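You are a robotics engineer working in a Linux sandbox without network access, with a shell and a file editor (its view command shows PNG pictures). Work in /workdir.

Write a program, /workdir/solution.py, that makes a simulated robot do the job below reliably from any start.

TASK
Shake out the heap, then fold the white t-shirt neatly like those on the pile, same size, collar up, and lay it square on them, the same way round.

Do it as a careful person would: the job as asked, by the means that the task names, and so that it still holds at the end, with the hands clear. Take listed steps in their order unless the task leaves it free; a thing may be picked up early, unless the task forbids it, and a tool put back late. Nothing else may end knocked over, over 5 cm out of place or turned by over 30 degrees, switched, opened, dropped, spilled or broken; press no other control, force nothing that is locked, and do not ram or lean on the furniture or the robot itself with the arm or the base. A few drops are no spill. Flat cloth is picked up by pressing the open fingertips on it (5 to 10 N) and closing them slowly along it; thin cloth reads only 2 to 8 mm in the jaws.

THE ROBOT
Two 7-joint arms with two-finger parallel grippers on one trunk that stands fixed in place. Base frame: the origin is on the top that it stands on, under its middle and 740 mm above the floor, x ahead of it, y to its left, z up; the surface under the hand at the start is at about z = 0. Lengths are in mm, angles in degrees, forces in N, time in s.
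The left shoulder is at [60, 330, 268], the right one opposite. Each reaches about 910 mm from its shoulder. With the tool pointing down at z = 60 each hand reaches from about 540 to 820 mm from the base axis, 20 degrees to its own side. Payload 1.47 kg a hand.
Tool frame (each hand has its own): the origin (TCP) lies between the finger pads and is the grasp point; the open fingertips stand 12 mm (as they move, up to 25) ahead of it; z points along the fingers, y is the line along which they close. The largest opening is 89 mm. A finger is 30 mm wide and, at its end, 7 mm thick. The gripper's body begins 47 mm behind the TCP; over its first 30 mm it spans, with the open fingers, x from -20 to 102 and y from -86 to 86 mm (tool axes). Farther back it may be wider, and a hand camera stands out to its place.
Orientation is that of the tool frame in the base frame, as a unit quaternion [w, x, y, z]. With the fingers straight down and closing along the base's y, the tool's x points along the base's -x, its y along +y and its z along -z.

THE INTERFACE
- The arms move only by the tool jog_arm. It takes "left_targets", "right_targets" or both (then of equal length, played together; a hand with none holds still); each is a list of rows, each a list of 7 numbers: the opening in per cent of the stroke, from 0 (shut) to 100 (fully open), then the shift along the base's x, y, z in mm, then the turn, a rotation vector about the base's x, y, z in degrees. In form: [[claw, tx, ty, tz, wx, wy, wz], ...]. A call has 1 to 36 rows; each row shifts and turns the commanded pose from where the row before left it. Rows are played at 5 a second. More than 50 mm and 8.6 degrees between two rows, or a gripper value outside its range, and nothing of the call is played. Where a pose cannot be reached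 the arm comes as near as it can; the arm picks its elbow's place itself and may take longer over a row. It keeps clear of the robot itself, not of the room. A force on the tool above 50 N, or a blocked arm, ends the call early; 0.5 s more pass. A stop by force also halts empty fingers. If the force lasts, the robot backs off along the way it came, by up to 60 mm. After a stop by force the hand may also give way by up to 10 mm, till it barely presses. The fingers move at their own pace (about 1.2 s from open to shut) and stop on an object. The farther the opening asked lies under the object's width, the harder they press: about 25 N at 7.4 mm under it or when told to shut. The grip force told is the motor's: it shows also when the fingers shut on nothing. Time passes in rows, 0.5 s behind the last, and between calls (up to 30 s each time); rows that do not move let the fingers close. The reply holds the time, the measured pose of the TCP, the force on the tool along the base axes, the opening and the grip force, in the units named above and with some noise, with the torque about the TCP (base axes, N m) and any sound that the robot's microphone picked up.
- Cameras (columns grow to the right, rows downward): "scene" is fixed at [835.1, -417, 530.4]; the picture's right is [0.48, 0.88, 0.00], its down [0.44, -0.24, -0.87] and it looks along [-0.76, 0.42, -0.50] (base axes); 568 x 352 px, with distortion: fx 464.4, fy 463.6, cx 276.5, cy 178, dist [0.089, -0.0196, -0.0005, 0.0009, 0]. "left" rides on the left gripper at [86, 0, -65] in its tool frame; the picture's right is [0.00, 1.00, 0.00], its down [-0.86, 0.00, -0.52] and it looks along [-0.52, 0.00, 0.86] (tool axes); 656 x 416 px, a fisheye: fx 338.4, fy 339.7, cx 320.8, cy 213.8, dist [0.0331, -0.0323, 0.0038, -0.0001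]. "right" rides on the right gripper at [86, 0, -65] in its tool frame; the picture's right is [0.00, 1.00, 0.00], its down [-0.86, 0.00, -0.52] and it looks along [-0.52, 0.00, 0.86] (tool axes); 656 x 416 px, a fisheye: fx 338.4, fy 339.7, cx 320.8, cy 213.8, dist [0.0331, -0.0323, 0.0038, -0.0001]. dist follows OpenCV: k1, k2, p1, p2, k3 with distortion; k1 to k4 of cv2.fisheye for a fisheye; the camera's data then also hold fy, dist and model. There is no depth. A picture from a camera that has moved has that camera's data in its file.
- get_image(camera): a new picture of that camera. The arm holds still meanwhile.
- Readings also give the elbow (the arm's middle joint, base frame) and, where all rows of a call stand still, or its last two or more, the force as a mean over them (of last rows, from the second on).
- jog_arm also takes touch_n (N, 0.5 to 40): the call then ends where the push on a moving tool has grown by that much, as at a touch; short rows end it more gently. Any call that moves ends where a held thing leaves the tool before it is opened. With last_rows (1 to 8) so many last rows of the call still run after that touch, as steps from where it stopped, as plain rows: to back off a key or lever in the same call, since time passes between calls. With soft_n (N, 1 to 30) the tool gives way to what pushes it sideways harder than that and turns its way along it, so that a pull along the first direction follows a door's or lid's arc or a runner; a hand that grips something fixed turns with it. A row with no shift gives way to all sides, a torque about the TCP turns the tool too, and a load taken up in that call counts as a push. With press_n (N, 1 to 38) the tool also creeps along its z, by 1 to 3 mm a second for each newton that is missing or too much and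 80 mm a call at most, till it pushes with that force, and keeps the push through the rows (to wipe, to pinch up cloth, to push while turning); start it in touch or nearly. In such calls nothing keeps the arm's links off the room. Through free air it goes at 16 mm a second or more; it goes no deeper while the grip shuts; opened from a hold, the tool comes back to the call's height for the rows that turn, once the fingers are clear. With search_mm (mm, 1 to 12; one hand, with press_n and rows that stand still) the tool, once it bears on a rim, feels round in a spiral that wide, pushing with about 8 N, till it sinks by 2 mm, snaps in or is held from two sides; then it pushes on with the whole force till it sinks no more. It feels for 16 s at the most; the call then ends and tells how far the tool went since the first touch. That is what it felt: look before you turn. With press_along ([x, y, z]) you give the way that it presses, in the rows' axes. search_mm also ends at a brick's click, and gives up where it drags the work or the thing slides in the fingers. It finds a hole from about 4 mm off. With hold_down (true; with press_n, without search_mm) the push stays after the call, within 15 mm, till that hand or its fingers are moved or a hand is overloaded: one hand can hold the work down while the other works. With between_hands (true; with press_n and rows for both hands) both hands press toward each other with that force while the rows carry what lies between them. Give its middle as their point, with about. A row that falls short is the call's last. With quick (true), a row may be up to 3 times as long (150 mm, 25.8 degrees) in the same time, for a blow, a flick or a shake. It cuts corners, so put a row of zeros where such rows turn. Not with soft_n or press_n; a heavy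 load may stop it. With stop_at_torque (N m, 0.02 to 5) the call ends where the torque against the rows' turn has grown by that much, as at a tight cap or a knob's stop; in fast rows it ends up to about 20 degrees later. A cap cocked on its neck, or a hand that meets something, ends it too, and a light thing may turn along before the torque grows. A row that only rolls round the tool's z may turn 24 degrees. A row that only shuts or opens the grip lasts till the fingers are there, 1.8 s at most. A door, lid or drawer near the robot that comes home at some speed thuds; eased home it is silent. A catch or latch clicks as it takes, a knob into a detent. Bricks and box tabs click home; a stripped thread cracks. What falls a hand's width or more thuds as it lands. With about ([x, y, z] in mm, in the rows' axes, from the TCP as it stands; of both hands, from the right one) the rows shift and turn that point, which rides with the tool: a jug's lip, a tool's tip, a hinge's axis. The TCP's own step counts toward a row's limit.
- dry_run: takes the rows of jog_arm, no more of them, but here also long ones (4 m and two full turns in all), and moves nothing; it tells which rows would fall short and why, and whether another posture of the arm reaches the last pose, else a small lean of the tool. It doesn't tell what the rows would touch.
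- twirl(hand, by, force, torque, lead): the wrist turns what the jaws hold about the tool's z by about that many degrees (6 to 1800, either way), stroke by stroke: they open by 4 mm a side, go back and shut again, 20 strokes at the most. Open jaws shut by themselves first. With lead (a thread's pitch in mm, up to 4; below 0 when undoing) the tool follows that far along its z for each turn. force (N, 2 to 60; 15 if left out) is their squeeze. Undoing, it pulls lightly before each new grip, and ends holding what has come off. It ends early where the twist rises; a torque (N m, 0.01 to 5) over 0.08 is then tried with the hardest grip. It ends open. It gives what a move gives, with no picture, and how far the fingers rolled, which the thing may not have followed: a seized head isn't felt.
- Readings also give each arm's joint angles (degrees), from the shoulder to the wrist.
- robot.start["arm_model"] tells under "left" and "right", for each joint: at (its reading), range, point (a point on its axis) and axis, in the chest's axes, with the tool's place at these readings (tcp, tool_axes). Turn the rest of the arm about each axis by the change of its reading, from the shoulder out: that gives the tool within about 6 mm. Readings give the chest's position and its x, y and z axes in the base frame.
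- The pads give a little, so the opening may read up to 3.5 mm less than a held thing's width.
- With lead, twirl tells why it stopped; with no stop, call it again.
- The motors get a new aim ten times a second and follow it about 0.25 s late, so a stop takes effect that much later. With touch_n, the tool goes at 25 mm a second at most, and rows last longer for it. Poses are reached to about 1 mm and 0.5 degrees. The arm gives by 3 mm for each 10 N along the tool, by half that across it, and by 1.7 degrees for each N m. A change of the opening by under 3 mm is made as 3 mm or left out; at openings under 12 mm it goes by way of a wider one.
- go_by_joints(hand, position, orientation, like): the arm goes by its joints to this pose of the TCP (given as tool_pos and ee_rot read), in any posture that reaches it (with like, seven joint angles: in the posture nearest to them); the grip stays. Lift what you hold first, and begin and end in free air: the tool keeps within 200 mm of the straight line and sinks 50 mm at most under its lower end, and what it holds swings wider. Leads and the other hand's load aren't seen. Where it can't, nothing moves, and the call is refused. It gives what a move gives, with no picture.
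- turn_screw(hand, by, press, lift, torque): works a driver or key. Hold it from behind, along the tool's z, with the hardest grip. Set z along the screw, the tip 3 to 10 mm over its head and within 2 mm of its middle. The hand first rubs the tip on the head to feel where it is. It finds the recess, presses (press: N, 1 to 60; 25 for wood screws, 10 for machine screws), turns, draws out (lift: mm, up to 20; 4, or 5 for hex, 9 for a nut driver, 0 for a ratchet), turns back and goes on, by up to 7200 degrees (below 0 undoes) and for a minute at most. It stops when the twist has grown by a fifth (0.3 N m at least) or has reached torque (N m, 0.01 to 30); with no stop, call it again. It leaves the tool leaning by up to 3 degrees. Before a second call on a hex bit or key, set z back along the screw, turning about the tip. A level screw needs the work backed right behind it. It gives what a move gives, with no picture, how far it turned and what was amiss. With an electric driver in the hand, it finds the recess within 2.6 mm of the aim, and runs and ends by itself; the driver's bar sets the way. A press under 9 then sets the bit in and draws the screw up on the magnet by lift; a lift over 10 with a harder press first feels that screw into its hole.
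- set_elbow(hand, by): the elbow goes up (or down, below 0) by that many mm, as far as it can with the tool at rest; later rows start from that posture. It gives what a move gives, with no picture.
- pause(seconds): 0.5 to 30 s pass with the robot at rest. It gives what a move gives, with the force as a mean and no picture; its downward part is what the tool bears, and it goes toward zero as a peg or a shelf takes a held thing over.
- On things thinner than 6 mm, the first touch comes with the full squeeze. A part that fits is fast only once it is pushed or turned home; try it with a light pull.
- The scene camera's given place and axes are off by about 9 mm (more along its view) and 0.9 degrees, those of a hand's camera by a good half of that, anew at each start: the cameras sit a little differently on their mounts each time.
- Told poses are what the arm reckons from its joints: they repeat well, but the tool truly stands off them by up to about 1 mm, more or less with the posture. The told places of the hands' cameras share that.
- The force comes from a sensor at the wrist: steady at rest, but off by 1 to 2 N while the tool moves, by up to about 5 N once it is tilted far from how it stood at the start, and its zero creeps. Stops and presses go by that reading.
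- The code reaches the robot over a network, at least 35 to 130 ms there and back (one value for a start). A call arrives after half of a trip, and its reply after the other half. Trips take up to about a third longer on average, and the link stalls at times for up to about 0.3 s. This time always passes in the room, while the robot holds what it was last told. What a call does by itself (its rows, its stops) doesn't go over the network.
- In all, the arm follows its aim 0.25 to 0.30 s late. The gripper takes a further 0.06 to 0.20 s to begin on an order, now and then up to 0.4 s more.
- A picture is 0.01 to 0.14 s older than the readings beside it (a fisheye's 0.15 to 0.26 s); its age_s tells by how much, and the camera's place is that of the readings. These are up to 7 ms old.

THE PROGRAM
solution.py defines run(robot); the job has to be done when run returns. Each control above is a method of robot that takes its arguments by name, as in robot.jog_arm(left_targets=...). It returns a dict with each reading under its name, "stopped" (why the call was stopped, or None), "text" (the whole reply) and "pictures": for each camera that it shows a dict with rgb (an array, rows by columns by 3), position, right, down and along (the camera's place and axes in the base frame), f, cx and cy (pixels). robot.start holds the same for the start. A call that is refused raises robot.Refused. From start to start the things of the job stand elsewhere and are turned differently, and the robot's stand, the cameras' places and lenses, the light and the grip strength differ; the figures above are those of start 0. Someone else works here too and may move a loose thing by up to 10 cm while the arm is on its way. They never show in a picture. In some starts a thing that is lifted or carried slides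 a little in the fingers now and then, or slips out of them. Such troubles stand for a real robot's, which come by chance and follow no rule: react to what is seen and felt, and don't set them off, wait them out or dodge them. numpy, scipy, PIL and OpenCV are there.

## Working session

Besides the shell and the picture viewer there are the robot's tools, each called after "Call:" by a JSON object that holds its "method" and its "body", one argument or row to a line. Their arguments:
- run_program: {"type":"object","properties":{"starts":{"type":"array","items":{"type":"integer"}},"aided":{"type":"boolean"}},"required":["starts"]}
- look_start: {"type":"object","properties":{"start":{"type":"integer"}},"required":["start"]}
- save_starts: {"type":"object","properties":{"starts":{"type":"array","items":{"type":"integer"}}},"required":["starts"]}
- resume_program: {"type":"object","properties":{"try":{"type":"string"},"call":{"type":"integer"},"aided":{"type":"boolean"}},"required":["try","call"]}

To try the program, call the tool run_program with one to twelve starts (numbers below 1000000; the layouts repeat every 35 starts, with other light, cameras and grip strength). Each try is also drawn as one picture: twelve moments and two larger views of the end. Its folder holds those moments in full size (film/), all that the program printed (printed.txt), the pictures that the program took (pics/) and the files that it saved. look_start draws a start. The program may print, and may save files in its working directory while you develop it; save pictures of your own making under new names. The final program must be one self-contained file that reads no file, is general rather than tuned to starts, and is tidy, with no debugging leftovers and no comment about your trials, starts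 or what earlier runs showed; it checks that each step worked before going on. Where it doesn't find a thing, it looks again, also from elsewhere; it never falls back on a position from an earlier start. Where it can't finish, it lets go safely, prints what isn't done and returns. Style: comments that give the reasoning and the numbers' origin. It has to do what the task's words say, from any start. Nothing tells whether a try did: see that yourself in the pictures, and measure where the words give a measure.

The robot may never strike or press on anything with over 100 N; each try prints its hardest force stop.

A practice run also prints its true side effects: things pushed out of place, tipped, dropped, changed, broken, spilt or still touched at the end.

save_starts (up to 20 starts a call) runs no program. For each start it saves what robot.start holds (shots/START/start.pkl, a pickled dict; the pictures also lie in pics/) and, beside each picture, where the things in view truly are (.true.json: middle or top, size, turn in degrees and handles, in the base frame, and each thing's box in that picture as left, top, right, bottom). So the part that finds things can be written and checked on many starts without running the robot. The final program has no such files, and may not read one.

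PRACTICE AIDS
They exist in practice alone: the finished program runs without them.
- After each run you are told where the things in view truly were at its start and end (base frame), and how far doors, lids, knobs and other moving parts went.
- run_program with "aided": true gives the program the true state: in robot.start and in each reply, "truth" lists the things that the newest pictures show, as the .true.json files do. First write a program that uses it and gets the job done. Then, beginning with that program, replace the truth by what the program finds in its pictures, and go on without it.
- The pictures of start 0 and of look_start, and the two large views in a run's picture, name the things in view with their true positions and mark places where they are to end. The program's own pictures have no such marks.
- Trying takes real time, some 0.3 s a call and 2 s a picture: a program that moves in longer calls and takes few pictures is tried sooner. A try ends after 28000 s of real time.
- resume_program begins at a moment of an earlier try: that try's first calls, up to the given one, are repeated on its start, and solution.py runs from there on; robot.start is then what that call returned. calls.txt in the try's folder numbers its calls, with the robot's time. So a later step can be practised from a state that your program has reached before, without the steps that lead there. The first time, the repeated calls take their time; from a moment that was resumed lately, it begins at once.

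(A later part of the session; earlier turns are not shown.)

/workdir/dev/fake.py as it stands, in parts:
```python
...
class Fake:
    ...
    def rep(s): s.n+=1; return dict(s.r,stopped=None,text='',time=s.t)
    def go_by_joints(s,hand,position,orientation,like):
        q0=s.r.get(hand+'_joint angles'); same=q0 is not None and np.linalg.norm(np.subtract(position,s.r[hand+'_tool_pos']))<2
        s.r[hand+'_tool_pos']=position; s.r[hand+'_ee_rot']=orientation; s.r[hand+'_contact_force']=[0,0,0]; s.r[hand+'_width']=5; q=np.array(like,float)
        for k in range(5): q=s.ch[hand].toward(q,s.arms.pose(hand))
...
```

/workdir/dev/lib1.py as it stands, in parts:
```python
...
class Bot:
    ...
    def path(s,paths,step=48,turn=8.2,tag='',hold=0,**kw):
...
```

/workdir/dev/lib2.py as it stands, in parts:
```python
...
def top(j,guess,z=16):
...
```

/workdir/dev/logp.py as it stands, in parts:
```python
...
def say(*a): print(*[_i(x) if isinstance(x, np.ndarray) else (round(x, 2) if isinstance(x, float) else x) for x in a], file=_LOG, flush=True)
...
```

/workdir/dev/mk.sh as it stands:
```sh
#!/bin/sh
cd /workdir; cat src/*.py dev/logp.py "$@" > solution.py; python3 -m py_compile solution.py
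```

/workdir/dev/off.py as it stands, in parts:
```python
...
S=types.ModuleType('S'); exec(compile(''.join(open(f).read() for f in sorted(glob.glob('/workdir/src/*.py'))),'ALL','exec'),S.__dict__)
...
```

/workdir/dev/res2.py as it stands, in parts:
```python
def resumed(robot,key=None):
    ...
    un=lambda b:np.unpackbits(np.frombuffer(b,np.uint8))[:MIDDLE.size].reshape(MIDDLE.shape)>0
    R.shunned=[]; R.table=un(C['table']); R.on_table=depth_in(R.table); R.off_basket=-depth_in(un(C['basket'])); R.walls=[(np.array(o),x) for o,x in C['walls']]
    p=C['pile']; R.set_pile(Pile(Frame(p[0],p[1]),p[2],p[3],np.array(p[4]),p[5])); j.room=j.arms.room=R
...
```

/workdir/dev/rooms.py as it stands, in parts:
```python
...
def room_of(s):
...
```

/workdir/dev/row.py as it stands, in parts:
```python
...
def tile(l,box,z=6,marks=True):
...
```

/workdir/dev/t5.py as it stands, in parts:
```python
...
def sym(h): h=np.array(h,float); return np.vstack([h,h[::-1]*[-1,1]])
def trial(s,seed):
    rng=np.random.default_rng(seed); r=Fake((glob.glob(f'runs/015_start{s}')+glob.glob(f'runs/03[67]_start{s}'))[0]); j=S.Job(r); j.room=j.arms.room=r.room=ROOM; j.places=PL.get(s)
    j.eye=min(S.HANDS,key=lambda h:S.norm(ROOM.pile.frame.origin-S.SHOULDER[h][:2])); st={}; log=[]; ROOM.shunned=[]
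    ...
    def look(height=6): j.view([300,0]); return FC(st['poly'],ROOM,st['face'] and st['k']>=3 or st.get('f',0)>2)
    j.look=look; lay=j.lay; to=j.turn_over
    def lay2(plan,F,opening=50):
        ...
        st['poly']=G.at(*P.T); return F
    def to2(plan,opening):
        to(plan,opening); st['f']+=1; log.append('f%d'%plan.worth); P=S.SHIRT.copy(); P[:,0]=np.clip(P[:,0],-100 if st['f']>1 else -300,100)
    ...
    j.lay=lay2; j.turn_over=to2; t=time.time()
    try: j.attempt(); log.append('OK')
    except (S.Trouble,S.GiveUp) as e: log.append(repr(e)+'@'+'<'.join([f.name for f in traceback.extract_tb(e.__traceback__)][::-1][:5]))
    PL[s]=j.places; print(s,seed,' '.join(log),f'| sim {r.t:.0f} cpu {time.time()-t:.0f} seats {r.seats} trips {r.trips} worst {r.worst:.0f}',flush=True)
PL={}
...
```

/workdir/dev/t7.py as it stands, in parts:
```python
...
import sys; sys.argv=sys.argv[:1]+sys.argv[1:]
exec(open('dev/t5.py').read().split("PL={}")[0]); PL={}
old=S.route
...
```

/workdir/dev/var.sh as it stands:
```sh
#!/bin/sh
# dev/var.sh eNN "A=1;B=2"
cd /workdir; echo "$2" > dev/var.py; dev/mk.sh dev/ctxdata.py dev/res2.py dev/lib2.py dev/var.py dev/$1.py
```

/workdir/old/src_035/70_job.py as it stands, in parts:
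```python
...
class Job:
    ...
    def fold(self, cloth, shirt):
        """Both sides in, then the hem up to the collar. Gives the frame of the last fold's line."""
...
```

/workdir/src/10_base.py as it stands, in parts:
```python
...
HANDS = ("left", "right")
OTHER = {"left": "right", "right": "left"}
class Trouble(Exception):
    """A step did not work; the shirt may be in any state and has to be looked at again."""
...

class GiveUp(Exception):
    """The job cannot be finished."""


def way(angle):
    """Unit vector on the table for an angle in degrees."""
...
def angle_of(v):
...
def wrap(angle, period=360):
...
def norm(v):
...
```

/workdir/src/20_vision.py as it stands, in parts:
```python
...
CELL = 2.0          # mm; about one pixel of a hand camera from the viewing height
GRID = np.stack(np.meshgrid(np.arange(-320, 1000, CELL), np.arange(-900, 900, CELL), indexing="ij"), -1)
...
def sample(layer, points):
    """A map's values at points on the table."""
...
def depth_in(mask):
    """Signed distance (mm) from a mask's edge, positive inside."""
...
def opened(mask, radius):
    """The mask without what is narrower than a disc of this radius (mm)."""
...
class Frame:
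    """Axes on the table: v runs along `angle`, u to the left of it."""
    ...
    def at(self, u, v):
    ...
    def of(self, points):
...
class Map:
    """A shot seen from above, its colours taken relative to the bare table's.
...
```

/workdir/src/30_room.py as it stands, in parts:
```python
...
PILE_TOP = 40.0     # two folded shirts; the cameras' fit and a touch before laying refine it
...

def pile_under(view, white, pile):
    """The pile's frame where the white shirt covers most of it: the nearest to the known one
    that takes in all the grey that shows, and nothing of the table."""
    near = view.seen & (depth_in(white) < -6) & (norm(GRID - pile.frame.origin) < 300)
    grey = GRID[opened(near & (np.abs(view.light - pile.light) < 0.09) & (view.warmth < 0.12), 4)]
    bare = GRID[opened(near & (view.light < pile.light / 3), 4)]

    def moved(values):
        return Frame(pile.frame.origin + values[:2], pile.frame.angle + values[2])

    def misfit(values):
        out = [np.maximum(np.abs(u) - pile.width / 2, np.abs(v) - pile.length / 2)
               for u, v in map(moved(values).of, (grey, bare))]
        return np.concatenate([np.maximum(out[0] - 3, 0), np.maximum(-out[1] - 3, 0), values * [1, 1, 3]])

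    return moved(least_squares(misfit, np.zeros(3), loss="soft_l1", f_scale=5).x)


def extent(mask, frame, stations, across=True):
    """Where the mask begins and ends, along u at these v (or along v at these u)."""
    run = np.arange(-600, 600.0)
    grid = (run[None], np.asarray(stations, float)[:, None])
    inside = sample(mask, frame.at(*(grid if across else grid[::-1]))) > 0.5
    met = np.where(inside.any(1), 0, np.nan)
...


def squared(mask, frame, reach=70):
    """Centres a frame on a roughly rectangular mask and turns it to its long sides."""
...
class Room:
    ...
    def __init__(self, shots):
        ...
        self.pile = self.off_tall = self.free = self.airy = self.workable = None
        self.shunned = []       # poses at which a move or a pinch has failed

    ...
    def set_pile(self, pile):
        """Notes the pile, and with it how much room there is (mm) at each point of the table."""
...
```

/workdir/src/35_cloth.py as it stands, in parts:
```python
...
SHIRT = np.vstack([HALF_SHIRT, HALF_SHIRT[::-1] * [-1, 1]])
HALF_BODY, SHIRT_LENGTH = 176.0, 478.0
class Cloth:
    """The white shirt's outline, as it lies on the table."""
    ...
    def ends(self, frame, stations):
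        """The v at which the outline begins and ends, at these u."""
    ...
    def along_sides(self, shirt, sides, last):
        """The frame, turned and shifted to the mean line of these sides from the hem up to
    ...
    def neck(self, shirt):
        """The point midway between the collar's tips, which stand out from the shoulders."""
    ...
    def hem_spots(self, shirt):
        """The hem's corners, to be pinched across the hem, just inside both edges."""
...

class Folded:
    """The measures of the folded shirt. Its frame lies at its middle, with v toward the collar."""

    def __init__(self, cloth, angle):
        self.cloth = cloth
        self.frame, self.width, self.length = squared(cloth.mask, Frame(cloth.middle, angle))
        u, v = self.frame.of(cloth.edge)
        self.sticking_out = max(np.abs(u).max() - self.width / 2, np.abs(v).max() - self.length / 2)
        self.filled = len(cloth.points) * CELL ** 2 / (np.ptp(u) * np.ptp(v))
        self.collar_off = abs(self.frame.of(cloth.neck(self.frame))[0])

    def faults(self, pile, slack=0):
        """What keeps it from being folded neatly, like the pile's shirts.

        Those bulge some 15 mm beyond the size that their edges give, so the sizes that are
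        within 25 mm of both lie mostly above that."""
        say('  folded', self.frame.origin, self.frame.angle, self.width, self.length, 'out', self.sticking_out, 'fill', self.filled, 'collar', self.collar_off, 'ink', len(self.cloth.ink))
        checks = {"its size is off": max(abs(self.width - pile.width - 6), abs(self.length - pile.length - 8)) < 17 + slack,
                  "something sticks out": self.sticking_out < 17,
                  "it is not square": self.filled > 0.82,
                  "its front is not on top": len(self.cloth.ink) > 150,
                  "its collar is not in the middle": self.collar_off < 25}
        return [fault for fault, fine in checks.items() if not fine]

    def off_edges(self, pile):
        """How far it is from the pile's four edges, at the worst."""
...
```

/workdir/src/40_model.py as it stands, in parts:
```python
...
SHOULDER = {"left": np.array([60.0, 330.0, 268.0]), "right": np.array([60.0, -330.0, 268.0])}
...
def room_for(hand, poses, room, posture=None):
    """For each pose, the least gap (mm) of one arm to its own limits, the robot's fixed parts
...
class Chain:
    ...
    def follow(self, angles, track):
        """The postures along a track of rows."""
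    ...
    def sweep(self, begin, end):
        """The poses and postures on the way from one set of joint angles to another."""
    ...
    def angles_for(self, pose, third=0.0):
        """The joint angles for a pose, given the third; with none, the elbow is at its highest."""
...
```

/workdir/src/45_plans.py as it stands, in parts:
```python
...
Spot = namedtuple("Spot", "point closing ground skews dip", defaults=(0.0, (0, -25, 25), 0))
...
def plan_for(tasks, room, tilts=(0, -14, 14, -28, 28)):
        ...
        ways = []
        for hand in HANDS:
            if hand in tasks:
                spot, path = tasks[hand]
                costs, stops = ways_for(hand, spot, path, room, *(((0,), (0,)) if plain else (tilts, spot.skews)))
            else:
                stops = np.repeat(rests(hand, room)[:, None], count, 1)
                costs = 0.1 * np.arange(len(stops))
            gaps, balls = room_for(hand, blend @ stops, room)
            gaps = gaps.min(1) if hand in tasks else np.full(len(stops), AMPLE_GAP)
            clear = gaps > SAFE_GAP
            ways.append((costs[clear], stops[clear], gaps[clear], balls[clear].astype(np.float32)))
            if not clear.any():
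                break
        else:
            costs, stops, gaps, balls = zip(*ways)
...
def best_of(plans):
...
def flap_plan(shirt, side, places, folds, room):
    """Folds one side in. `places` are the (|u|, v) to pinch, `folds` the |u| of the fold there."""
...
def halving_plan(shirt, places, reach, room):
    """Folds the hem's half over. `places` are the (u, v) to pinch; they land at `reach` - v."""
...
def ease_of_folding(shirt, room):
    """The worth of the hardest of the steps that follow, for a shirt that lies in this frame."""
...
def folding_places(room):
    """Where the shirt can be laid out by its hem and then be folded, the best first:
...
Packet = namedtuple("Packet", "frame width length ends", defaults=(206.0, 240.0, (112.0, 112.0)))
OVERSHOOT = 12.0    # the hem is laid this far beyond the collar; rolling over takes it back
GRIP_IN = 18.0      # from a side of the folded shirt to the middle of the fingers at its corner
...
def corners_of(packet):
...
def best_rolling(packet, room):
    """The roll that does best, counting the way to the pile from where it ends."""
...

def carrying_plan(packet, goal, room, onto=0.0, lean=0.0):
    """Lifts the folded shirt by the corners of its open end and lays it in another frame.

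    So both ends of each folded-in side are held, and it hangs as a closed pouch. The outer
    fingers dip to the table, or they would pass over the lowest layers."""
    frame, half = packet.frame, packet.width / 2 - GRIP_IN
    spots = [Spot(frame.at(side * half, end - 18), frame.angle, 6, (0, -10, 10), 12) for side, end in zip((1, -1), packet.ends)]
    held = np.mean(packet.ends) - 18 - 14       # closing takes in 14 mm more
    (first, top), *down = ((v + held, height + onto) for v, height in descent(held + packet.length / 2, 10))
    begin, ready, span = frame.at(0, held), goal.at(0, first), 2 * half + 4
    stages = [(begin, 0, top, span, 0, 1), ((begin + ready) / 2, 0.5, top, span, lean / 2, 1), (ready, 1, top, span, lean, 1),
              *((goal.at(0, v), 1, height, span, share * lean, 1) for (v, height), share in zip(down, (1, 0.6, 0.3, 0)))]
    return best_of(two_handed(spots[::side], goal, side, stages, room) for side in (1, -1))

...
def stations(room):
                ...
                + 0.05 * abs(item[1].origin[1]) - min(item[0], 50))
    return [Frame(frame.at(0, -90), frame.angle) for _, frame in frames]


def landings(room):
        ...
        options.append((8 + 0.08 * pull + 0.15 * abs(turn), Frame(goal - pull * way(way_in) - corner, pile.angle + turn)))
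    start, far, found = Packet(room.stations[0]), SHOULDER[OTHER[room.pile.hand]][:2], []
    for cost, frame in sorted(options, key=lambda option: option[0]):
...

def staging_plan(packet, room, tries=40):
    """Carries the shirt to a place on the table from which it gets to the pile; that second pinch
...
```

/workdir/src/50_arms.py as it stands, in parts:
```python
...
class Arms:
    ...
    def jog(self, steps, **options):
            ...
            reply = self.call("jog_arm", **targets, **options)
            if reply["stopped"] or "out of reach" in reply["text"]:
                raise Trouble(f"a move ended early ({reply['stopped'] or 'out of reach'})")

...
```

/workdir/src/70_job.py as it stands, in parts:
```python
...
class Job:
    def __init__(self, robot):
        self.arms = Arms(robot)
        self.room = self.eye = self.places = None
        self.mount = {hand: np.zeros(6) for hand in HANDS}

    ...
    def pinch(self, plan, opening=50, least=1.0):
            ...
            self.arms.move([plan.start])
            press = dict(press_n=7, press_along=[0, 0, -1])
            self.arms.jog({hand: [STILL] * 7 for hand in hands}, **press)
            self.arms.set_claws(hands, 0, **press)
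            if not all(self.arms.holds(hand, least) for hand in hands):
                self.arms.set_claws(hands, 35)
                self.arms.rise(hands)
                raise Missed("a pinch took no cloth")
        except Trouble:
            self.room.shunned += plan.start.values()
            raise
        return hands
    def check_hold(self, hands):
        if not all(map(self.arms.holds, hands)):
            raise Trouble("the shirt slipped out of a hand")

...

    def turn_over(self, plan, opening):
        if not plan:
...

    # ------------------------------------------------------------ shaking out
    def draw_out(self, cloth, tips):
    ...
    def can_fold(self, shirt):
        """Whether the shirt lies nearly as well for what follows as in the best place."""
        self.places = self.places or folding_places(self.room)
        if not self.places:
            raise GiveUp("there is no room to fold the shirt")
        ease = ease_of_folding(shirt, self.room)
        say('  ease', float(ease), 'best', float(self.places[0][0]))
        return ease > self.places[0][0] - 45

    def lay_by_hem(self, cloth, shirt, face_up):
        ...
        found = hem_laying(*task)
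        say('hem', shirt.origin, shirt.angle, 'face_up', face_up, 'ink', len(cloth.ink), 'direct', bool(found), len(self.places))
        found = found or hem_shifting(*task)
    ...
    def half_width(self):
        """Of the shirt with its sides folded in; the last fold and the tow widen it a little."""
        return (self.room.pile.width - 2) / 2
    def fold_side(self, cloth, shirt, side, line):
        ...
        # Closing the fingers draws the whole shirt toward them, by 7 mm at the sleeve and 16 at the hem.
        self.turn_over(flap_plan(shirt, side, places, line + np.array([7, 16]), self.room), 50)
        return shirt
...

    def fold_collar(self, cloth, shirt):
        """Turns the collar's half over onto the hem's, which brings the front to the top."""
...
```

```bash
cd /workdir; export OMP_NUM_THREADS=1 OPENBLAS_NUM_THREADS=1; python3 - <<'EOF'
import re
def sub(f,a,b,n=1):
    s=open(f).read(); assert s.count(a)>=1,(f,a); open(f,'w').write(s.replace(a,b) if n==0 else s.replace(a,b,n))
P='src/45_plans.py'
sub(P,'def carrying_plan(packet, goal, room, onto=0.0, lean=0.0):','def carrying_plan(packet, goal, room, onto=0.0, leans=(0, 0)):')
sub(P,'''    fingers dip to the table, or they would pass over the lowest layers."""
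    frame, half = packet.frame, packet.width / 2 - GRIP_IN
    spots = [Spot(frame.at(side * half, end - 18), frame.angle, 6, (0, -10, 10), 12) for side, end in zip((1, -1), packet.ends)]
''','''    fingers dip to the table, or they would pass over the lowest layers. `leans` tell how far
    the hands lean ahead as the laying begins and as it ends."""
    frame, half, lean = packet.frame, packet.width / 2 - GRIP_IN, leans[0]
    points = frame.at([half, -half], np.array(packet.ends) - 18)
    ground = PILE_TOP * (sample(room.off_pile, points).min() < 10)
    spots = [Spot(point, frame.angle, ground + 6, (0, -10, 10), 4 if ground else 12) for point in points]
''')
sub(P,'''    stages = [(begin, 0, top, span, 0, 1), ((begin + ready) / 2, 0.5, top, span, lean / 2, 1), (ready, 1, top, span, lean, 1),
              *((goal.at(0, v), 1, height, span, share * lean, 1) for (v, height), share in zip(down, (1, 0.6, 0.3, 0)))]
''','''    high = top + max(ground - onto, 0)
    stages = [(begin, 0, high, span, 0, 1), ((begin + ready) / 2, 0.5, high, span, lean / 2, 1), (ready, 1, top, span, lean, 1),
              *((goal.at(0, v), 1, height, span, tipped, 1) for (v, height), tipped in zip(down, np.linspace(*leans, 4)))]
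''')
s=open(P).read(); a=s.index('    start, far, found = Packet(room.stations[0])'); b=s.index('def staging_plan')
s=s[:a]+'''    far = SHOULDER[OTHER[room.pile.hand]][:2]
    # Leaning by 60 degrees, a hand reaches 910 mm at the most.
    options = [(cost, frame) for cost, frame in sorted(options, key=lambda option: option[0])
               if norm(corners_of(Packet(frame))[:2] - far).min() < 910]
    for start in room.stations[:8]:
        found = []
        for cost, frame in options[:24]:
            if len(found) < 5 and (not cost or pulling_plan(Packet(frame), room)):
                plans = [(carrying_plan(Packet(start), frame, room, PILE_TOP + 10, leans), leans)
                         for leans in ((0, 0), (20, 0), (35, 0), (25, -12))]
                found += sorted(((plan.worth + leans[1] / 2 - cost, cost, frame, leans) for plan, leans in plans if plan),
                                key=lambda item: -item[0])[:1]
        if found:
            return [item[1:] for item in sorted(found, key=lambda item: -item[0])[:3]]
    return []


def stacking_plan(packet, room):
    plans = ((carrying_plan(packet, frame, room, PILE_TOP + 10, leans), cost - room.landings[0][0])
             for cost, frame, leans in room.landings)
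    return best_of(plan and plan._replace(worth=plan.worth - cost) for plan, cost in plans)


'''+s[b:]
s=s.replace('''    return [Frame(frame.at(0, -90), frame.angle) for _, frame in frames]
''','''    return list({frame.angle: Frame(frame.at(0, -90), frame.angle) for _, frame in frames[::-1]}.values())[::-1]
''')
open(P,'w').write(s)
EOF
python3 - <<'EOF'
# dict keeps first insertion order -> do it properly
P='/workdir/src/45_plans.py'; s=open(P).read()
s=s.replace('''    return list({frame.angle: Frame(frame.at(0, -90), frame.angle) for _, frame in frames[::-1]}.values())[::-1]
''','''    chosen = {}
    for _, frame in frames:     # one for each direction
        chosen.setdefault(frame.angle, Frame(frame.at(0, -90), frame.angle))
    return list(chosen.values())
''')
open(P,'w').write(s)
EOF
cat > dev/t12.py <<'EOF'
import sys,time; sys.path.insert(0,'/workdir/dev')
from off import *; from rooms import room_of
for s in map(int,sys.argv[1:]) if len(sys.argv)>1 else range(35):
    R=room_of(s); t=time.time(); R.stations=S.stations(R); L=R.landings=S.landings(R); t=time.time()-t; P=R.pile.frame
    out=[f"{np.round(P.of(F.origin)).astype(int).tolist()} t{S.wrap(F.angle-P.angle):.0f} l{lean}" for c,F,lean in L]
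    W=[(lambda p:f'{st.angle:.0f}:'+(f'{p.worth:.0f}' if p else '-'))(S.stacking_plan(S.Packet(st),R)) for st in R.stations[:9]]
    print(s,f'{t:.0f}s',P.origin.round(),round(P.angle),' | '.join(out),'  ',*W,flush=True)
EOF
(python3 dev/t12.py $(seq 0 2 34) > out/l0.txt &  python3 dev/t12.py $(seq 1 2 34) > out/l1.txt; wait); sort -n out/l0.txt out/l1.txt
```

```text
0 1s [ 448. -504.] 186 [0, 0] t0 l(20, 0) | [-24, 30] t4 l(20, 0) | [-26, 30] t0 l(0, 0)    190:-8 180:-8 200:-8 170:-21 210:-10 160:-15 220:-7 150:-11 230:-7
1 1s [ 399. -376.] 180 [0, 0] t0 l(20, 0) | [-26, 30] t0 l(35, 0) | [-24, 30] t4 l(35, 0)    180:4 190:4 170:4 200:4 160:4 210:3 150:9 220:9 140:13
2 1s [ 392. -463.] 186 [0, 0] t0 l(20, 0) | [-26, 30] t0 l(20, 0) | [-24, 30] t4 l(20, 0)    190:0 180:-0 200:0 170:- 210:0 160:-1 220:5 150:1 230:5
3 1s [ 456. -459.] 169 [-24, 30] t4 l(20, 0) | [0, 0] t0 l(0, 0) | [-26, 30] t0 l(20, 0)    170:-1 160:-1 180:-3 150:-1 190:-2 140:6 200:-1 130:6 210:-1
4 3s [ 368. -596.] 185 [-39, 42] t-6 l(25, -12)    180:-16 190:-13 170:- 200:-12 160:-21 210:-12 150:-19 220:-12 140:-19
5 1s [ 362. -523.] 176 [0, 0] t0 l(0, 0) | [-26, 28] t-4 l(0, 0) | [-26, 30] t0 l(20, 0)    180:-12 170:-11 190:-7 160:-6 200:-6 150:-11 210:-9 140:-9 220:-10
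6 1s [330. 403.] -48 [26, 28] t4 l(35, 0) | [26, 30] t0 l(35, 0) | [0, 0] t0 l(35, 0)    310:5 320:7 300:4 330:11 290:16 340:13 280:13 350:11 270:4
7 1s [ 378. -455.] 179 [0, 0] t0 l(20, 0) | [-26, 30] t0 l(0, 0) | [-24, 30] t4 l(20, 0)    180:-1 170:-6 190:-0 160:-4 200:-0 150:2 210:-2 140:5 220:4
8 1s [ 426. -435.] 190 [0, 0] t0 l(0, 0) | [-24, 30] t4 l(20, 0) | [-26, 30] t0 l(20, 0)    190:1 180:1 200:1 210:1 170:-4 220:6 160:-5 150:4 230:6
9 1s [ 448. -480.] 170 [-26, 30] t0 l(20, 0) | [-21, 26] t8 l(0, 0) | [-26, 28] t-4 l(20, 0)    170:-4 180:-0 160:-6 150:-3 190:-5 140:3 200:-5 130:3 210:-3
10 1s [ 403. -409.] -155 [0, 0] t0 l(20, 0) | [-26, 30] t0 l(20, 0) | [-24, 30] t4 l(0, 0)    210:4 200:4 220:9 190:4 180:3 230:10 240:12 170:- 250:13
11 1s [ 408. -421.] 184 [0, 0] t0 l(20, 0) | [-26, 30] t0 l(20, 0) | [-26, 28] t-4 l(20, 0)    180:2 190:2 200:2 170:-3 160:-1 210:1 150:2 220:7 140:8
12 1s [ 425. -370.] 181 [0, 0] t0 l(20, 0) | [-26, 30] t0 l(35, 0) | [-24, 30] t4 l(35, 0)    180:4 190:4 170:4 200:4 160:4 210:2 150:6 220:9 140:13
13 1s [ 502. -458.] 181 [0, 0] t0 l(0, 0) | [-26, 30] t0 l(0, 0) | [-26, 28] t-4 l(0, 0)    180:-10 190:-10 170:-10 200:-9 160:-10 210:-12 150:-11 220:-9 140:-9
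14 1s [ 382. -426.] 168 [0, 0] t0 l(20, 0) | [-24, 30] t4 l(20, 0) | [-26, 30] t0 l(0, 0)    170:-1 160:-4 180:-2 150:1 190:-1 140:8 200:-1 130:9 210:-2
15 1s [ 395. -380.] 189 [0, 0] t0 l(20, 0) | [-26, 30] t0 l(35, 0) | [-26, 28] t-4 l(35, 0)    190:4 180:4 200:4 170:-1 210:3 220:8 160:2 230:8 150:6
16 1s [ 399. -409.] 158 [0, 0] t0 l(20, 0) | [-26, 30] t0 l(0, 0) | [-24, 30] t4 l(0, 0)    160:-4 150:-0 170:-4 180:-5 140:6 190:-4 130:6 200:-4 120:6
17 1s [ 478. -510.] 182 [-39, 46] t0 l(20, 0) | [-24, 30] t4 l(0, 0) | [-21, 26] t8 l(0, 0)    180:-6 190:-6 170:-8 200:-5 160:-9 210:-3 150:-2 220:1 140:1
18 1s [ 370. -488.] 163 [0, 0] t0 l(0, 0) | [-24, 30] t4 l(20, 0) | [-26, 30] t0 l(20, 0)    160:-10 170:-14 150:-14 180:-14 140:-8 190:-10 130:-5 200:-10 120:-5
19 1s [ 457. -501.] 176 [-21, 26] t8 l(20, 0) | [-26, 30] t0 l(0, 0) | [-24, 30] t4 l(20, 0)    180:-6 170:-6 190:-5 160:-5 200:-5 150:-5 210:-4 140:-1 220:-0
20 1s [ 440. -452.] 178 [0, 0] t0 l(35, 0) | [-24, 30] t4 l(0, 0) | [-26, 30] t0 l(20, 0)    180:-5 170:-9 190:-5 160:-7 200:-4 150:-3 210:-6 140:-3 220:-3
21 1s [ 427. -409.] 172 [0, 0] t0 l(20, 0) | [-26, 30] t0 l(20, 0) | [-24, 30] t4 l(20, 0)    170:-1 180:-2 160:-2 190:-1 150:3 200:-1 140:9 210:-2 130:9
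22 4s [ 340. -319.] 183 [0, 0] t0 l(20, 0) | [-24, 30] t4 l(0, 0) | [-26, 30] t0 l(20, 0)    180:- 190:6 170:-5 200:6 210:4 160:1 220:11 150:9 230:14
23 1s [ 490. -557.] 175 [-36, 51] t17 l(0, 0) | [-46, 60] t9 l(0, 0) | [-65, 76] t0 l(20, 0)    180:-8 170:-11 190:-7 160:-15 150:-9 200:-7 210:-8 140:-9 130:-9
24 1s [ 485. -449.] 184 [0, 0] t0 l(20, 0) | [-26, 30] t0 l(20, 0) | [-24, 30] t4 l(20, 0)    180:-6 190:-6 170:-17 200:-5 160:-10 210:-5 150:-3 220:-2 140:-2
25 1s [ 455. -478.] 177 [0, 0] t0 l(0, 0) | [-26, 30] t0 l(0, 0) | [-24, 30] t4 l(0, 0)    180:-10 170:-10 190:-10 160:-10 200:-9 150:-11 210:-12 140:-7 220:-8
26 1s [ 444. -378.] 179 [0, 0] t0 l(35, 0) | [-26, 30] t0 l(20, 0) | [-24, 30] t4 l(20, 0)    180:2 170:-3 190:2 200:3 160:1 210:1 150:5 220:6 140:8
27 1s [327. 452.] -47 [26, 30] t0 l(35, 0) | [0, 0] t0 l(35, 0) | [-26, 28] t-4 l(35, 0)    310:1 320:5 300:-5 330:9 290:10 340:7 280:1 350:5 270:-1
28 1s [340. 422.] -52 [26, 30] t0 l(20, 0) | [0, 0] t0 l(35, 0) | [-26, 28] t-4 l(35, 0)    310:2 300:-9 320:12 290:18 330:12 280:15 340:14 270:10 350:11
29 1s [ 440. -410.] 186 [0, 0] t0 l(20, 0) | [-26, 30] t0 l(20, 0) | [-24, 30] t4 l(20, 0)    190:2 180:2 200:2 170:-3 210:2 160:-1 220:7 150:6 230:7
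30 1s [332. 432.] -45 [26, 30] t0 l(35, 0) | [0, 0] t0 l(35, 0) | [-26, 28] t-4 l(35, 0)    310:7 320:7 330:11 300:1 340:10 290:13 280:9 350:9 0:5
31 1s [ 487. -448.] -168 [0, 0] t0 l(0, 0) | [-26, 30] t0 l(0, 0) | [-24, 30] t4 l(0, 0)    190:-3 200:-4 180:-3 210:-3 170:-10 220:-2 160:-6 230:0 150:-3
32 1s [ 337. -462.] 163 [0, 0] t0 l(20, 0) | [-24, 30] t4 l(20, 0) | [-26, 30] t0 l(20, 0)    160:-3 170:-4 150:-4 180:-3 140:1 190:-4 130:4 200:-3 120:4
33 1s [ 477. -546.] 192 [-24, 30] t4 l(0, 0) | [-21, 26] t8 l(20, 0) | [-39, 46] t0 l(0, 0)    190:-7 200:-7 180:-7 210:-5 170:- 220:-1 160:-8 230:-1 150:-8
34 1s [ 472. -389.] -169 [0, 0] t0 l(20, 0) | [-26, 30] t0 l(20, 0) | [-24, 30] t4 l(20, 0)    190:2 200:3 180:2 210:5 170:-4 220:9 160:-1 230:9 150:9
```

```bash
cd /workdir; export OMP_NUM_THREADS=1 OPENBLAS_NUM_THREADS=1; cat > dev/ed.py <<'EOF'
def sub(f,a,b):
    f='/workdir/src/'+f; s=open(f).read(); assert s.count(a)==1,(f,s.count(a),a); open(f,'w').write(s.replace(a,b))
def cut(f,a,b,new):
    f='/workdir/src/'+f; s=open(f).read(); i=s.index(a); k=s.index(b,i) if b else len(s); open(f,'w').write(s[:i]+new+s[k:])
B,V,R,C,M,P,A,J,U='10_base.py 20_vision.py 30_room.py 35_cloth.py 40_model.py 45_plans.py 50_arms.py 70_job.py 80_run.py'.split()
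EOF
python3 - <<'EOF'
import sys; sys.path.insert(0,'dev')
from ed import *
sub(B,'''class GiveUp(Exception):''','''class Slipped(Trouble):
    """Cloth left the jaws."""


class GiveUp(Exception):''')
sub(A,'''            if reply["stopped"] or "out of reach" in reply["text"]:
''','''            if "left the tool" in (reply["stopped"] or ""):
                raise Slipped("the shirt slipped out of a hand")
            if reply["stopped"] or "out of reach" in reply["text"]:
''')
sub(R,'''        self.shunned = []       # poses''','''        self.places = self.stations = self.landings = None      # see Job.plan_ahead
        self.shunned = []       # poses''')
cut(R,'def pile_under(','def extent(','''def pile_under(view, white, pile):
    """The pile's frame where the white shirt covers most of it: the nearest to the known one
    that takes in all the grey that shows, and nothing of the table."""
    near = view.seen & (depth_in(white) < -6) & (norm(GRID - pile.frame.origin) < 300)
    grey = GRID[opened(near & (np.abs(view.light - pile.light) < 0.09) & (view.warmth < 0.12), 6)]
    bare = GRID[opened(near & (np.abs(view.light) < pile.light / 3), 6)]

    def moved(values):
        return Frame(pile.frame.origin + values[:2], pile.frame.angle + values[2])

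    def misfit(values):
        out = [np.maximum(np.abs(u) - pile.width / 2, np.abs(v) - pile.length / 2)
               for u, v in map(moved(values).of, (grey, bare))]
        return np.concatenate([np.maximum(out[0] - 3, 0), np.maximum(-out[1] - 3, 0), values * [1, 1, 3]])

    # Shadows and the pile's sides blur its edge by up to 12 mm; only a wide strip beyond that counts.
    say('  under', int((misfit(np.zeros(3)) > 9).sum() * CELL ** 2))
    if (misfit(np.zeros(3)) > 9).sum() * CELL ** 2 < 1200:
        return pile.frame
    return moved(least_squares(misfit, np.zeros(3), loss="soft_l1", f_scale=5).x)


''')
cut(C,'class Folded:','    def faults(','''class Folded:
    """The measures of the folded shirt. Its frame lies at its middle, with v toward the collar;
    unless that direction is given, it is told from the print, which lies toward the fold."""

    def __init__(self, cloth, angle=None):
        if angle is None:
            if len(cloth.ink) < 100:
                raise Trouble("the front of the shirt is not on top")
            angle = angle_of(cloth.middle - cloth.ink.mean(0))
            angle += wrap(cv2.minAreaRect(cloth.edge.astype(np.float32))[2] - angle, 90)
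        self.cloth = cloth
        self.frame, self.width, self.length = squared(cloth.mask, Frame(cloth.middle, angle))
        self.ends = cloth.ends(self.frame, np.array([1, -1]) * (self.width / 2 - 30))[1]
        u, v = self.frame.of(cloth.edge)
        self.sticking_out = max(np.abs(u).max() - self.width / 2, np.abs(v).max() - self.length / 2)
        self.filled = len(cloth.points) * CELL ** 2 / (np.ptp(u) * np.ptp(v))
        say('  folded', self.frame.origin, self.frame.angle, self.width, self.length, 'ends', self.ends, 'out', self.sticking_out, 'fill', self.filled, 'ink', len(cloth.ink), np.array(self.frame.of(cloth.ink.mean(0))) if len(cloth.ink) else '', 'widths', np.diff(extent(cloth.mask, self.frame, np.arange(-100, 101, 25)), axis=0))

''')
s=open('src/'+C).read()
s=''.join(l for l in s.splitlines(True) if not ("say('  folded'" in l and 'collar_off' in l))
open('src/'+C,'w').write(s)
sub(C,'''                  "its front is not on top": len(self.cloth.ink) > 150,
                  "its collar is not in the middle": self.collar_off < 25}''','''                  "its front is not in the middle": abs(self.frame.of(self.cloth.ink.mean(0))[0]) < 25}''')
sub(J,"self.room = self.eye = self.places = None","self.room = self.eye = None")
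sub(J,"                self.places = None\n","                self.room.places = self.room.landings = None\n")
sub(J,'''            press = dict(press_n=7, press_along=[0, 0, -1])
            self.arms.jog({hand: [STILL] * 7 for hand in hands}, **press)
            self.arms.set_claws(hands, 0, **press)
''','''            press = dict(press_n=7, press_along=[0, 0, -1])
            for _ in range(3):      # each call sinks by some 25 mm
                self.arms.jog({hand: [STILL] * 7 for hand in hands}, **press)
                if all(self.arms.force(hand)[2] > 3 for hand in hands):
                    break
            for _ in range(3):      # a fold that pops out of the closing jaws ends the call
                with suppress(Slipped):
                    self.arms.set_claws(hands, 0, **press)
                    break
''')
sub(J,'''            raise Trouble("the shirt slipped out of a hand")''','''            raise Slipped("the shirt slipped out of a hand")''')
cut(J,'    def turn_over(','    # ------------------------------------------------------------ shaking out','''    def handle(self, plan, opening, least=1.0, way_out=((12, 10), (20, 95))):
        """Pinches, follows a plan, and leaves in the direction of its last move."""
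        if not plan:
            raise Trouble("the arms cannot do the next step where the shirt lies")
        hands = self.pinch(plan, opening, least)
        self.carry(plan.stops, 38)
        self.let_go(hands, angle_of(sum(plan.stops[-1][hand] - plan.stops[-2][hand] for hand in hands)), way_out)

    def plan_ahead(self):
        """Works out, backward from the pile, where the steps before can take place."""
        room = self.room
        if not room.landings:
            room.stations = stations(room)
            room.landings = landings(room)
        room.places = room.places or room.landings and folding_places(room)
        if not room.places:
            raise GiveUp("there is no room to fold the shirt and take it to the pile")

''')
sub(J,'''        self.places = self.places or folding_places(self.room)
        if not self.places:
            raise GiveUp("there is no room to fold the shirt")
        ease = ease_of_folding(shirt, self.room)
        say('  ease', float(ease), 'best', float(self.places[0][0]))
        return ease > self.places[0][0] - 45
''','''        self.plan_ahead()
        ease = ease_of_folding(shirt, self.room)
        say('  ease', float(ease), 'best', float(self.room.places[0][0]))
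        return ease > self.room.places[0][0] - 45
''')
sub(J,'''        self.places = self.places or folding_places(self.room)
        task = (cloth.hem_spots(shirt), shirt.angle, face_up, self.places, self.room)''','''        self.plan_ahead()
        task = (cloth.hem_spots(shirt), shirt.angle, face_up, self.room.places, self.room)''')
sub(J,"bool(found), len(self.places))","bool(found), len(self.room.places))")
sub(J,"self.turn_over(flap_plan(","self.handle(flap_plan(")
sub(J,"the last fold and the tow widen it a little","the steps that follow widen it a little")
cut(J,'    def fold_collar(',None,'''    def fold_hem(self, cloth, shirt):
        """Turns the hem's half over onto the collar's, which is limp and would not stay smooth."""
        pile = self.room.pile
        shirt, edges = cloth.along_sides(shirt, (1, -1), 430)
        widths, (neck, length) = edges[0] - edges[1], shirt.of(cloth.neck(shirt))
        say('strip', widths[::3], 'neck', float(neck), 'len', float(length))
        if widths.max() > pile.width + 45 or abs(length - SHIRT_LENGTH) > 35:
            raise Trouble("the second side is not folded in")
        if widths.max() > pile.width + 26 or np.median(widths) < pile.width - 22 or abs(neck) > 20:
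            self.insist(["the sides are not folded in evenly"])
        across = edges[:, 0] + [-17, 17]
        places = list(zip(across, cloth.ends(shirt, across)[0] + 8))
        self.handle(halving_plan(shirt, places, length + OVERSHOOT, self.room), 56)
        return shirt

    def roll_over(self, cloth, shirt):
        """Brings front and collar to the top. A pinch that reads under 4 mm has not all layers."""
        folded = Folded(cloth, shirt.angle)
        if abs(folded.length - SHIRT_LENGTH / 2) > 50:
            raise Trouble("the hem is not folded over")
        self.plan_ahead()
        self.handle(best_rolling(folded, self.room), 62, 4, ((12, 6), (25, 8), (28, 95)))

    # ------------------------------------------------------------ stacking
    def carry_folded(self, plan):
        """A pinch that reads under 5 mm has only the upper half, and the shirt would unfold."""
        self.handle(plan, 66, 5, ((8, 8), (20, 10), (22, 95)))

    def stack(self, cloth, _):
        """Carries the shirt onto the pile; first to a better place, if the arms need that."""
        for may_stage in (True, True, False):
            folded = Folded(cloth)
            self.insist(folded.faults(self.room.pile, 8))
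            self.note_pile(self.look_at_pile())
            self.plan_ahead()
            direct = stacking_plan(folded, self.room)
            plan = best_of([direct, may_stage and staging_plan(folded, self.room)])
            say('stack', direct and float(direct.worth), plan and float(plan.worth))
            self.carry_folded(plan)
            if plan is direct:
                return
            cloth = self.look(16)

    def square_up(self):
        """Looks at the shirt on the pile and brings it into place; gives what is still amiss."""
        pile = self.room.pile
        for tries_left in (3, 2, 1, 0):
            shot = self.look_at_pile()
            under, cloth = (Cloth(Map(shot, PILE_TOP + rise, self.room.table), self.room, True) for rise in (0, 14))
            frame = pile_under(under.view, under.mask, pile)
            if frame is not pile.frame:
                say('pile was', pile.frame.origin, pile.frame.angle, 'now', frame.origin, frame.angle)
                pile.frame, self.room.landings = frame, None
                self.room.set_pile(pile)
            folded = Folded(cloth)
            faults, off = folded.faults(pile), folded.off_edges(pile)
            if not tries_left or off < 15:
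                break
            pull = pulling_plan(folded, self.room, cloth.farthest)
            say('pull', pull and float(pull.worth))
            with suppress(Missed):
                if pull and pull.worth > -10:
                    # On its way out the inner finger strokes the pinch's pleat flat.
                    self.handle(pull, 70, 4, ((8, 4), (45, 6), (50, 90)))
                elif off > 20:
                    self.plan_ahead()
                    self.carry_folded(stacking_plan(folded, self.room))
                else:
                    break
        return faults + ["it does not lie square on the pile"] * int(off > 22)

    def attempt(self):
        """The whole job, from any state of the shirt; gives what is still amiss."""
        shirt = self.shake_out()
        # Each step checks the one before; the outline lies higher with each fold.
        for step, height in ((self.fold_first_side, 6), (self.fold_second_side, 8), (self.fold_hem, 10),
                             (self.roll_over, 16), (self.stack, 16)):
            shirt = self.persist(step, shirt, height)
        faults = self.square_up()
        self.insist(faults)
        return faults
''')
s=open('dev/rooms.py').read().replace("R.shunned=[]","R.shunned=[]; R.places=R.stations=R.landings=None"); open('dev/rooms.py','w').write(s)
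s=open('dev/res2.py').read().replace("R.shunned=[]","R.shunned=[]; R.places=R.stations=R.landings=None"); open('dev/res2.py','w').write(s)
s=open('dev/t5.py').read()
s=s.replace("j.places=PL.get(s)","pass").replace("to=j.turn_over","to=j.handle")
a=s.index("    def to2("); b=s.index("    try: j.attempt()")
s=s[:a]+'''    PK=sym([[103,-120],[103,112],[55,122],[40,120]]); N=lambda F,d=8,a=3:S.Frame(F.origin+rng.normal(0,d,2),F.angle+rng.normal(0,a))
    def to2(plan,opening,*a):
        to(plan,opening,*a); st['f']+=1; k=st['f']; log.append(('fffRCCCCCC'[k-1])+'%d'%plan.worth); P=S.SHIRT.copy(); P[:,0]=np.clip(P[:,0],-100 if k>1 else -300,100)
        st['poly']=st['G'].at(*P.T); st['ink']=None
        if k>2:
            end,prev=(np.mean([p[:2] for p in plan.stops[i].values()],0) for i in (-1,-2)); d=S.angle_of(end-prev)
            F=N(S.Frame(st['G'].at(0,365),st['G'].angle) if k==3 else S.Frame(end-95*S.way(d),d+180) if k==4 else S.Frame(end-85*S.way(d),d))
            st['poly']=F.at(*PK.T); st['ink']=F.at(0,-55) if k>3 else None
    def look2(height=6):
        c=look(height); c.ink=np.zeros((0,2)) if st.get('f',0) else c.ink
        if st.get('ink') is not None: c.ink=np.tile(st['ink'],(300,1))
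        return c
    j.look=look2; j.arms.force=lambda h:np.array([0,0,7.])
    j.lay=lay2; j.handle=to2; t=time.time()
'''+s[b:].replace("PL[s]=j.places; ","")
open('dev/t5.py','w').write(s)
EOF
(python3 dev/t5.py $(for i in $(seq 0 2 34); do echo $i:0; done) > out/l0.txt 2>&1 &  python3 dev/t5.py $(for i in $(seq 1 2 34); do echo $i:0; done) > out/l1.txt 2>&1; wait); cat out/l0.txt out/l1.txt | cut -c1-250
```

```text
Still running in the background as job /tmp/bash_jobs.1000/30ffbe6a2fda (pid 10056).
```

```bash
cd /workdir; cat out/l0.txt out/l1.txt | cut -c1-250
```

```text
0 0 D X S H250 H240 f10 f13 f7 R-5 Trouble('the fingers get no hold of the shirt')@persist<attempt<trial | sim 296 cpu 62 seats 8 trips 55 worst 5
2 0 D X S H260 H250 f6 f17 f5 R7 Trouble('the fingers get no hold of the shirt')@persist<attempt<trial | sim 292 cpu 65 seats 6 trips 55 worst 0
4 0 D X S H270 f7 f18 f-2 R-12 Trouble('the fingers get no hold of the shirt')@persist<attempt<trial | sim 258 cpu 44 seats 5 trips 50 worst 2
6 0 D X S H20 H20 f1 f-1 f-10 R-11 Trouble('the fingers get no hold of the shirt')@persist<attempt<trial | sim 307 cpu 62 seats 2 trips 65 worst -7
8 0 D X S H260 H250 f6 f17 f4 R9 Trouble('the fingers get no hold of the shirt')@persist<attempt<trial | sim 288 cpu 51 seats 6 trips 54 worst 2
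10 0 D X S H290 H290 f13 f13 f-2 R12 Trouble('the fingers get no hold of the shirt')@persist<attempt<trial | sim 292 cpu 55 seats 7 trips 52 worst -3
   tightJ go_by_joints<reset_elbows<carry -21 ['-21 l:room:elb@6/20'] [-34. -53.  20. 102.  14. 136.  -3.] [ 70. -46. -12. 104.  -3. 128.  70.]
12 0 D X S H280 H270 f12 f18 f0 R11 Trouble('the fingers get no hold of the shirt')@persist<attempt<trial | sim 282 cpu 44 seats 4 trips 52 worst -21
14 0 D X S H260 H250 f6 f17 f3 R9 Trouble('the fingers get no hold of the shirt')@persist<attempt<trial | sim 292 cpu 56 seats 6 trips 55 worst 0
16 0 D X S H280 H260 f12 f18 f4 R0 Trouble('the fingers get no hold of the shirt')@persist<attempt<trial | sim 290 cpu 60 seats 5 trips 56 worst 5
18 0 D X S H80 f17 f5 f5 R-5 Trouble('the fingers get no hold of the shirt')@persist<attempt<trial | sim 257 cpu 47 seats 6 trips 48 worst 3
1 0 D X S H280 H270 f12 f18 f0 R11 Trouble('the fingers get no hold of the shirt')@persist<attempt<trial | sim 284 cpu 48 seats 4 trips 52 worst 1
3 0 D X S H250 H110 f18 f12 f6 R5 Trouble('the fingers get no hold of the shirt')@persist<attempt<trial | sim 293 cpu 57 seats 6 trips 55 worst 7
5 0 D X S H260 f4 f18 f-3 R-5 Trouble('the fingers get no hold of the shirt')@persist<attempt<trial | sim 260 cpu 54 seats 5 trips 52 worst 5
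7 0 D X S H260 H250 f6 f17 f5 R7 Trouble('the fingers get no hold of the shirt')@persist<attempt<trial | sim 291 cpu 52 seats 7 trips 56 worst 5
9 0 D X S H110 H250 f6 f17 f5 R4 Trouble('the fingers get no hold of the shirt')@persist<attempt<trial | sim 282 cpu 60 seats 7 trips 53 worst 0
11 0 D X S H260 H250 f6 f10 f4 R9 Trouble('the fingers get no hold of the shirt')@persist<attempt<trial | sim 292 cpu 53 seats 6 trips 55 worst -3
13 0 D X S H250 H240 f10 f13 f7 R-8 Trouble('the fingers get no hold of the shirt')@persist<attempt<trial | sim 292 cpu 54 seats 9 trips 53 worst 5
15 0 D X S H280 H260 f11 f14 f8 R7 Trouble('the fingers get no hold of the shirt')@persist<attempt<trial | sim 284 cpu 52 seats 4 trips 52 worst 1
17 0 D X S H250 H240 f17 f13 f7 R4 Trouble('the fingers get no hold of the shirt')@persist<attempt<trial | sim 292 cpu 65 seats 7 trips 53 worst 5
19 0 D X S H240 H240 f20 f13 f7 R3 Trouble('the fingers get no hold of the shirt')@persist<attempt<trial | sim 294 cpu 59 seats 9 trips 52 worst 5
```

```bash
cd /workdir; kill -- -$(cat /tmp/bash_jobs.1000/30ffbe6a2fda/pid); export OMP_NUM_THREADS=1 OPENBLAS_NUM_THREADS=1; sed -i "s/_width'\]=5;/_width']=6.5;/" dev/fake.py
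python3 - <<'EOF'
import sys; sys.path.insert(0,'dev')
from ed import *
cut(A,'''        for hand in HANDS:
            chain, pose, postures = self.chains[hand]''','    def go_by_joints','''        for hand in HANDS:
            chain, pose, postures = self.chains[hand], self.pose(hand), self.postures(tracks)
            lacks = {}
            for third in (0, -12, 12, -24, 24):
                angles = chain.angles_for(pose, third)
                swing, posture = chain.sweep(self.angles(hand), angles)
                gaps = room_for(hand, swing, self.room, posture)[0]
                if gaps.min() > min(gaps[0], 0) - 12:
                    lacks[third] = lack({**postures, hand: chain.follow(angles, tracks[hand])})
            if pose[2] > FREE_AIR and min(lacks.values(), default=np.inf) < 0.7 * lack(postures):
                with suppress(self.robot.Refused):
                    self.go_by_joints(hand, pose, min(lacks, key=lacks.get))

''')
EOF
cat > dev/e37.py <<'EOF'
@guarded
def run(robot):
    j,key=resumed(robot,KEY); shirt=Frame(*SHIRT0)
    steps=((j.fold_first_side, 6), (j.fold_second_side, 8), (j.fold_hem, 10), (j.roll_over, 16), (j.stack, 16))
    for step,height in steps[FIRST:]:
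        shirt=j.persist(step,shirt,height)
    print(j.square_up()); j.arms.picture('scene')
EOF
dev/var.sh e37 "KEY='017:11';SHIRT0=([440,200],252);FIRST=2;PATIENCE=0"
nohup sh -c 'python3 dev/t5.py $(for i in $(seq 0 2 34); do echo $i:0; done) > out/l0.txt 2>&1 &  python3 dev/t5.py $(for i in $(seq 1 2 34); do echo $i:0; done) > out/l1.txt 2>&1; wait' >/dev/null 2>&1 &
```

```text
(no output)
```

Call:
{"method": "resume_program", "body": {
  "try": "038_start11",
  "call": 127,
  "aided": true
}}

```text
start 11: the program ran to its end; ended at 437 s after 70 calls; force stops 0; side effects: none; picture: runs/051_start11/film.png
truly, at the start (base frame, mm): white t-shirt middle [386.0, -70.0, 36.0], its own corners (two of the hem, then the upper outer ends) [[399.0, -139.0, 2.0], [369.0, -94.0, 2.0], [384.0, 38.0, 1.0], [463.0, -97.0, 11.0]], the middle of its top edge [393.0, -32.0, 40.0], 16% lying open; folded grey t-shirt middle [406.0, -427.0, 31.0], turned 95.0 degrees; folded black t-shirt middle [404.0, -422.0, 10.0], turned 92.0 degrees
truly, at the end (base frame, mm): white t-shirt middle [328.0, -118.0, 14.0], its own corners (two of the hem, then the upper outer ends) [[355.0, -12.0, 2.0], [406.0, -79.0, 2.0], [385.0, -155.0, 18.0], [345.0, -88.0, 13.0]], the middle of its top edge [376.0, -11.0, 2.0], 27% lying open; folded black t-shirt middle [404.0, -422.0, 10.0], turned 92.0 degrees; folded grey t-shirt middle [406.0, -427.0, 31.0], turned 95.0 degrees
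CRASH Trouble('the fingers get no hold of the shirt')
```

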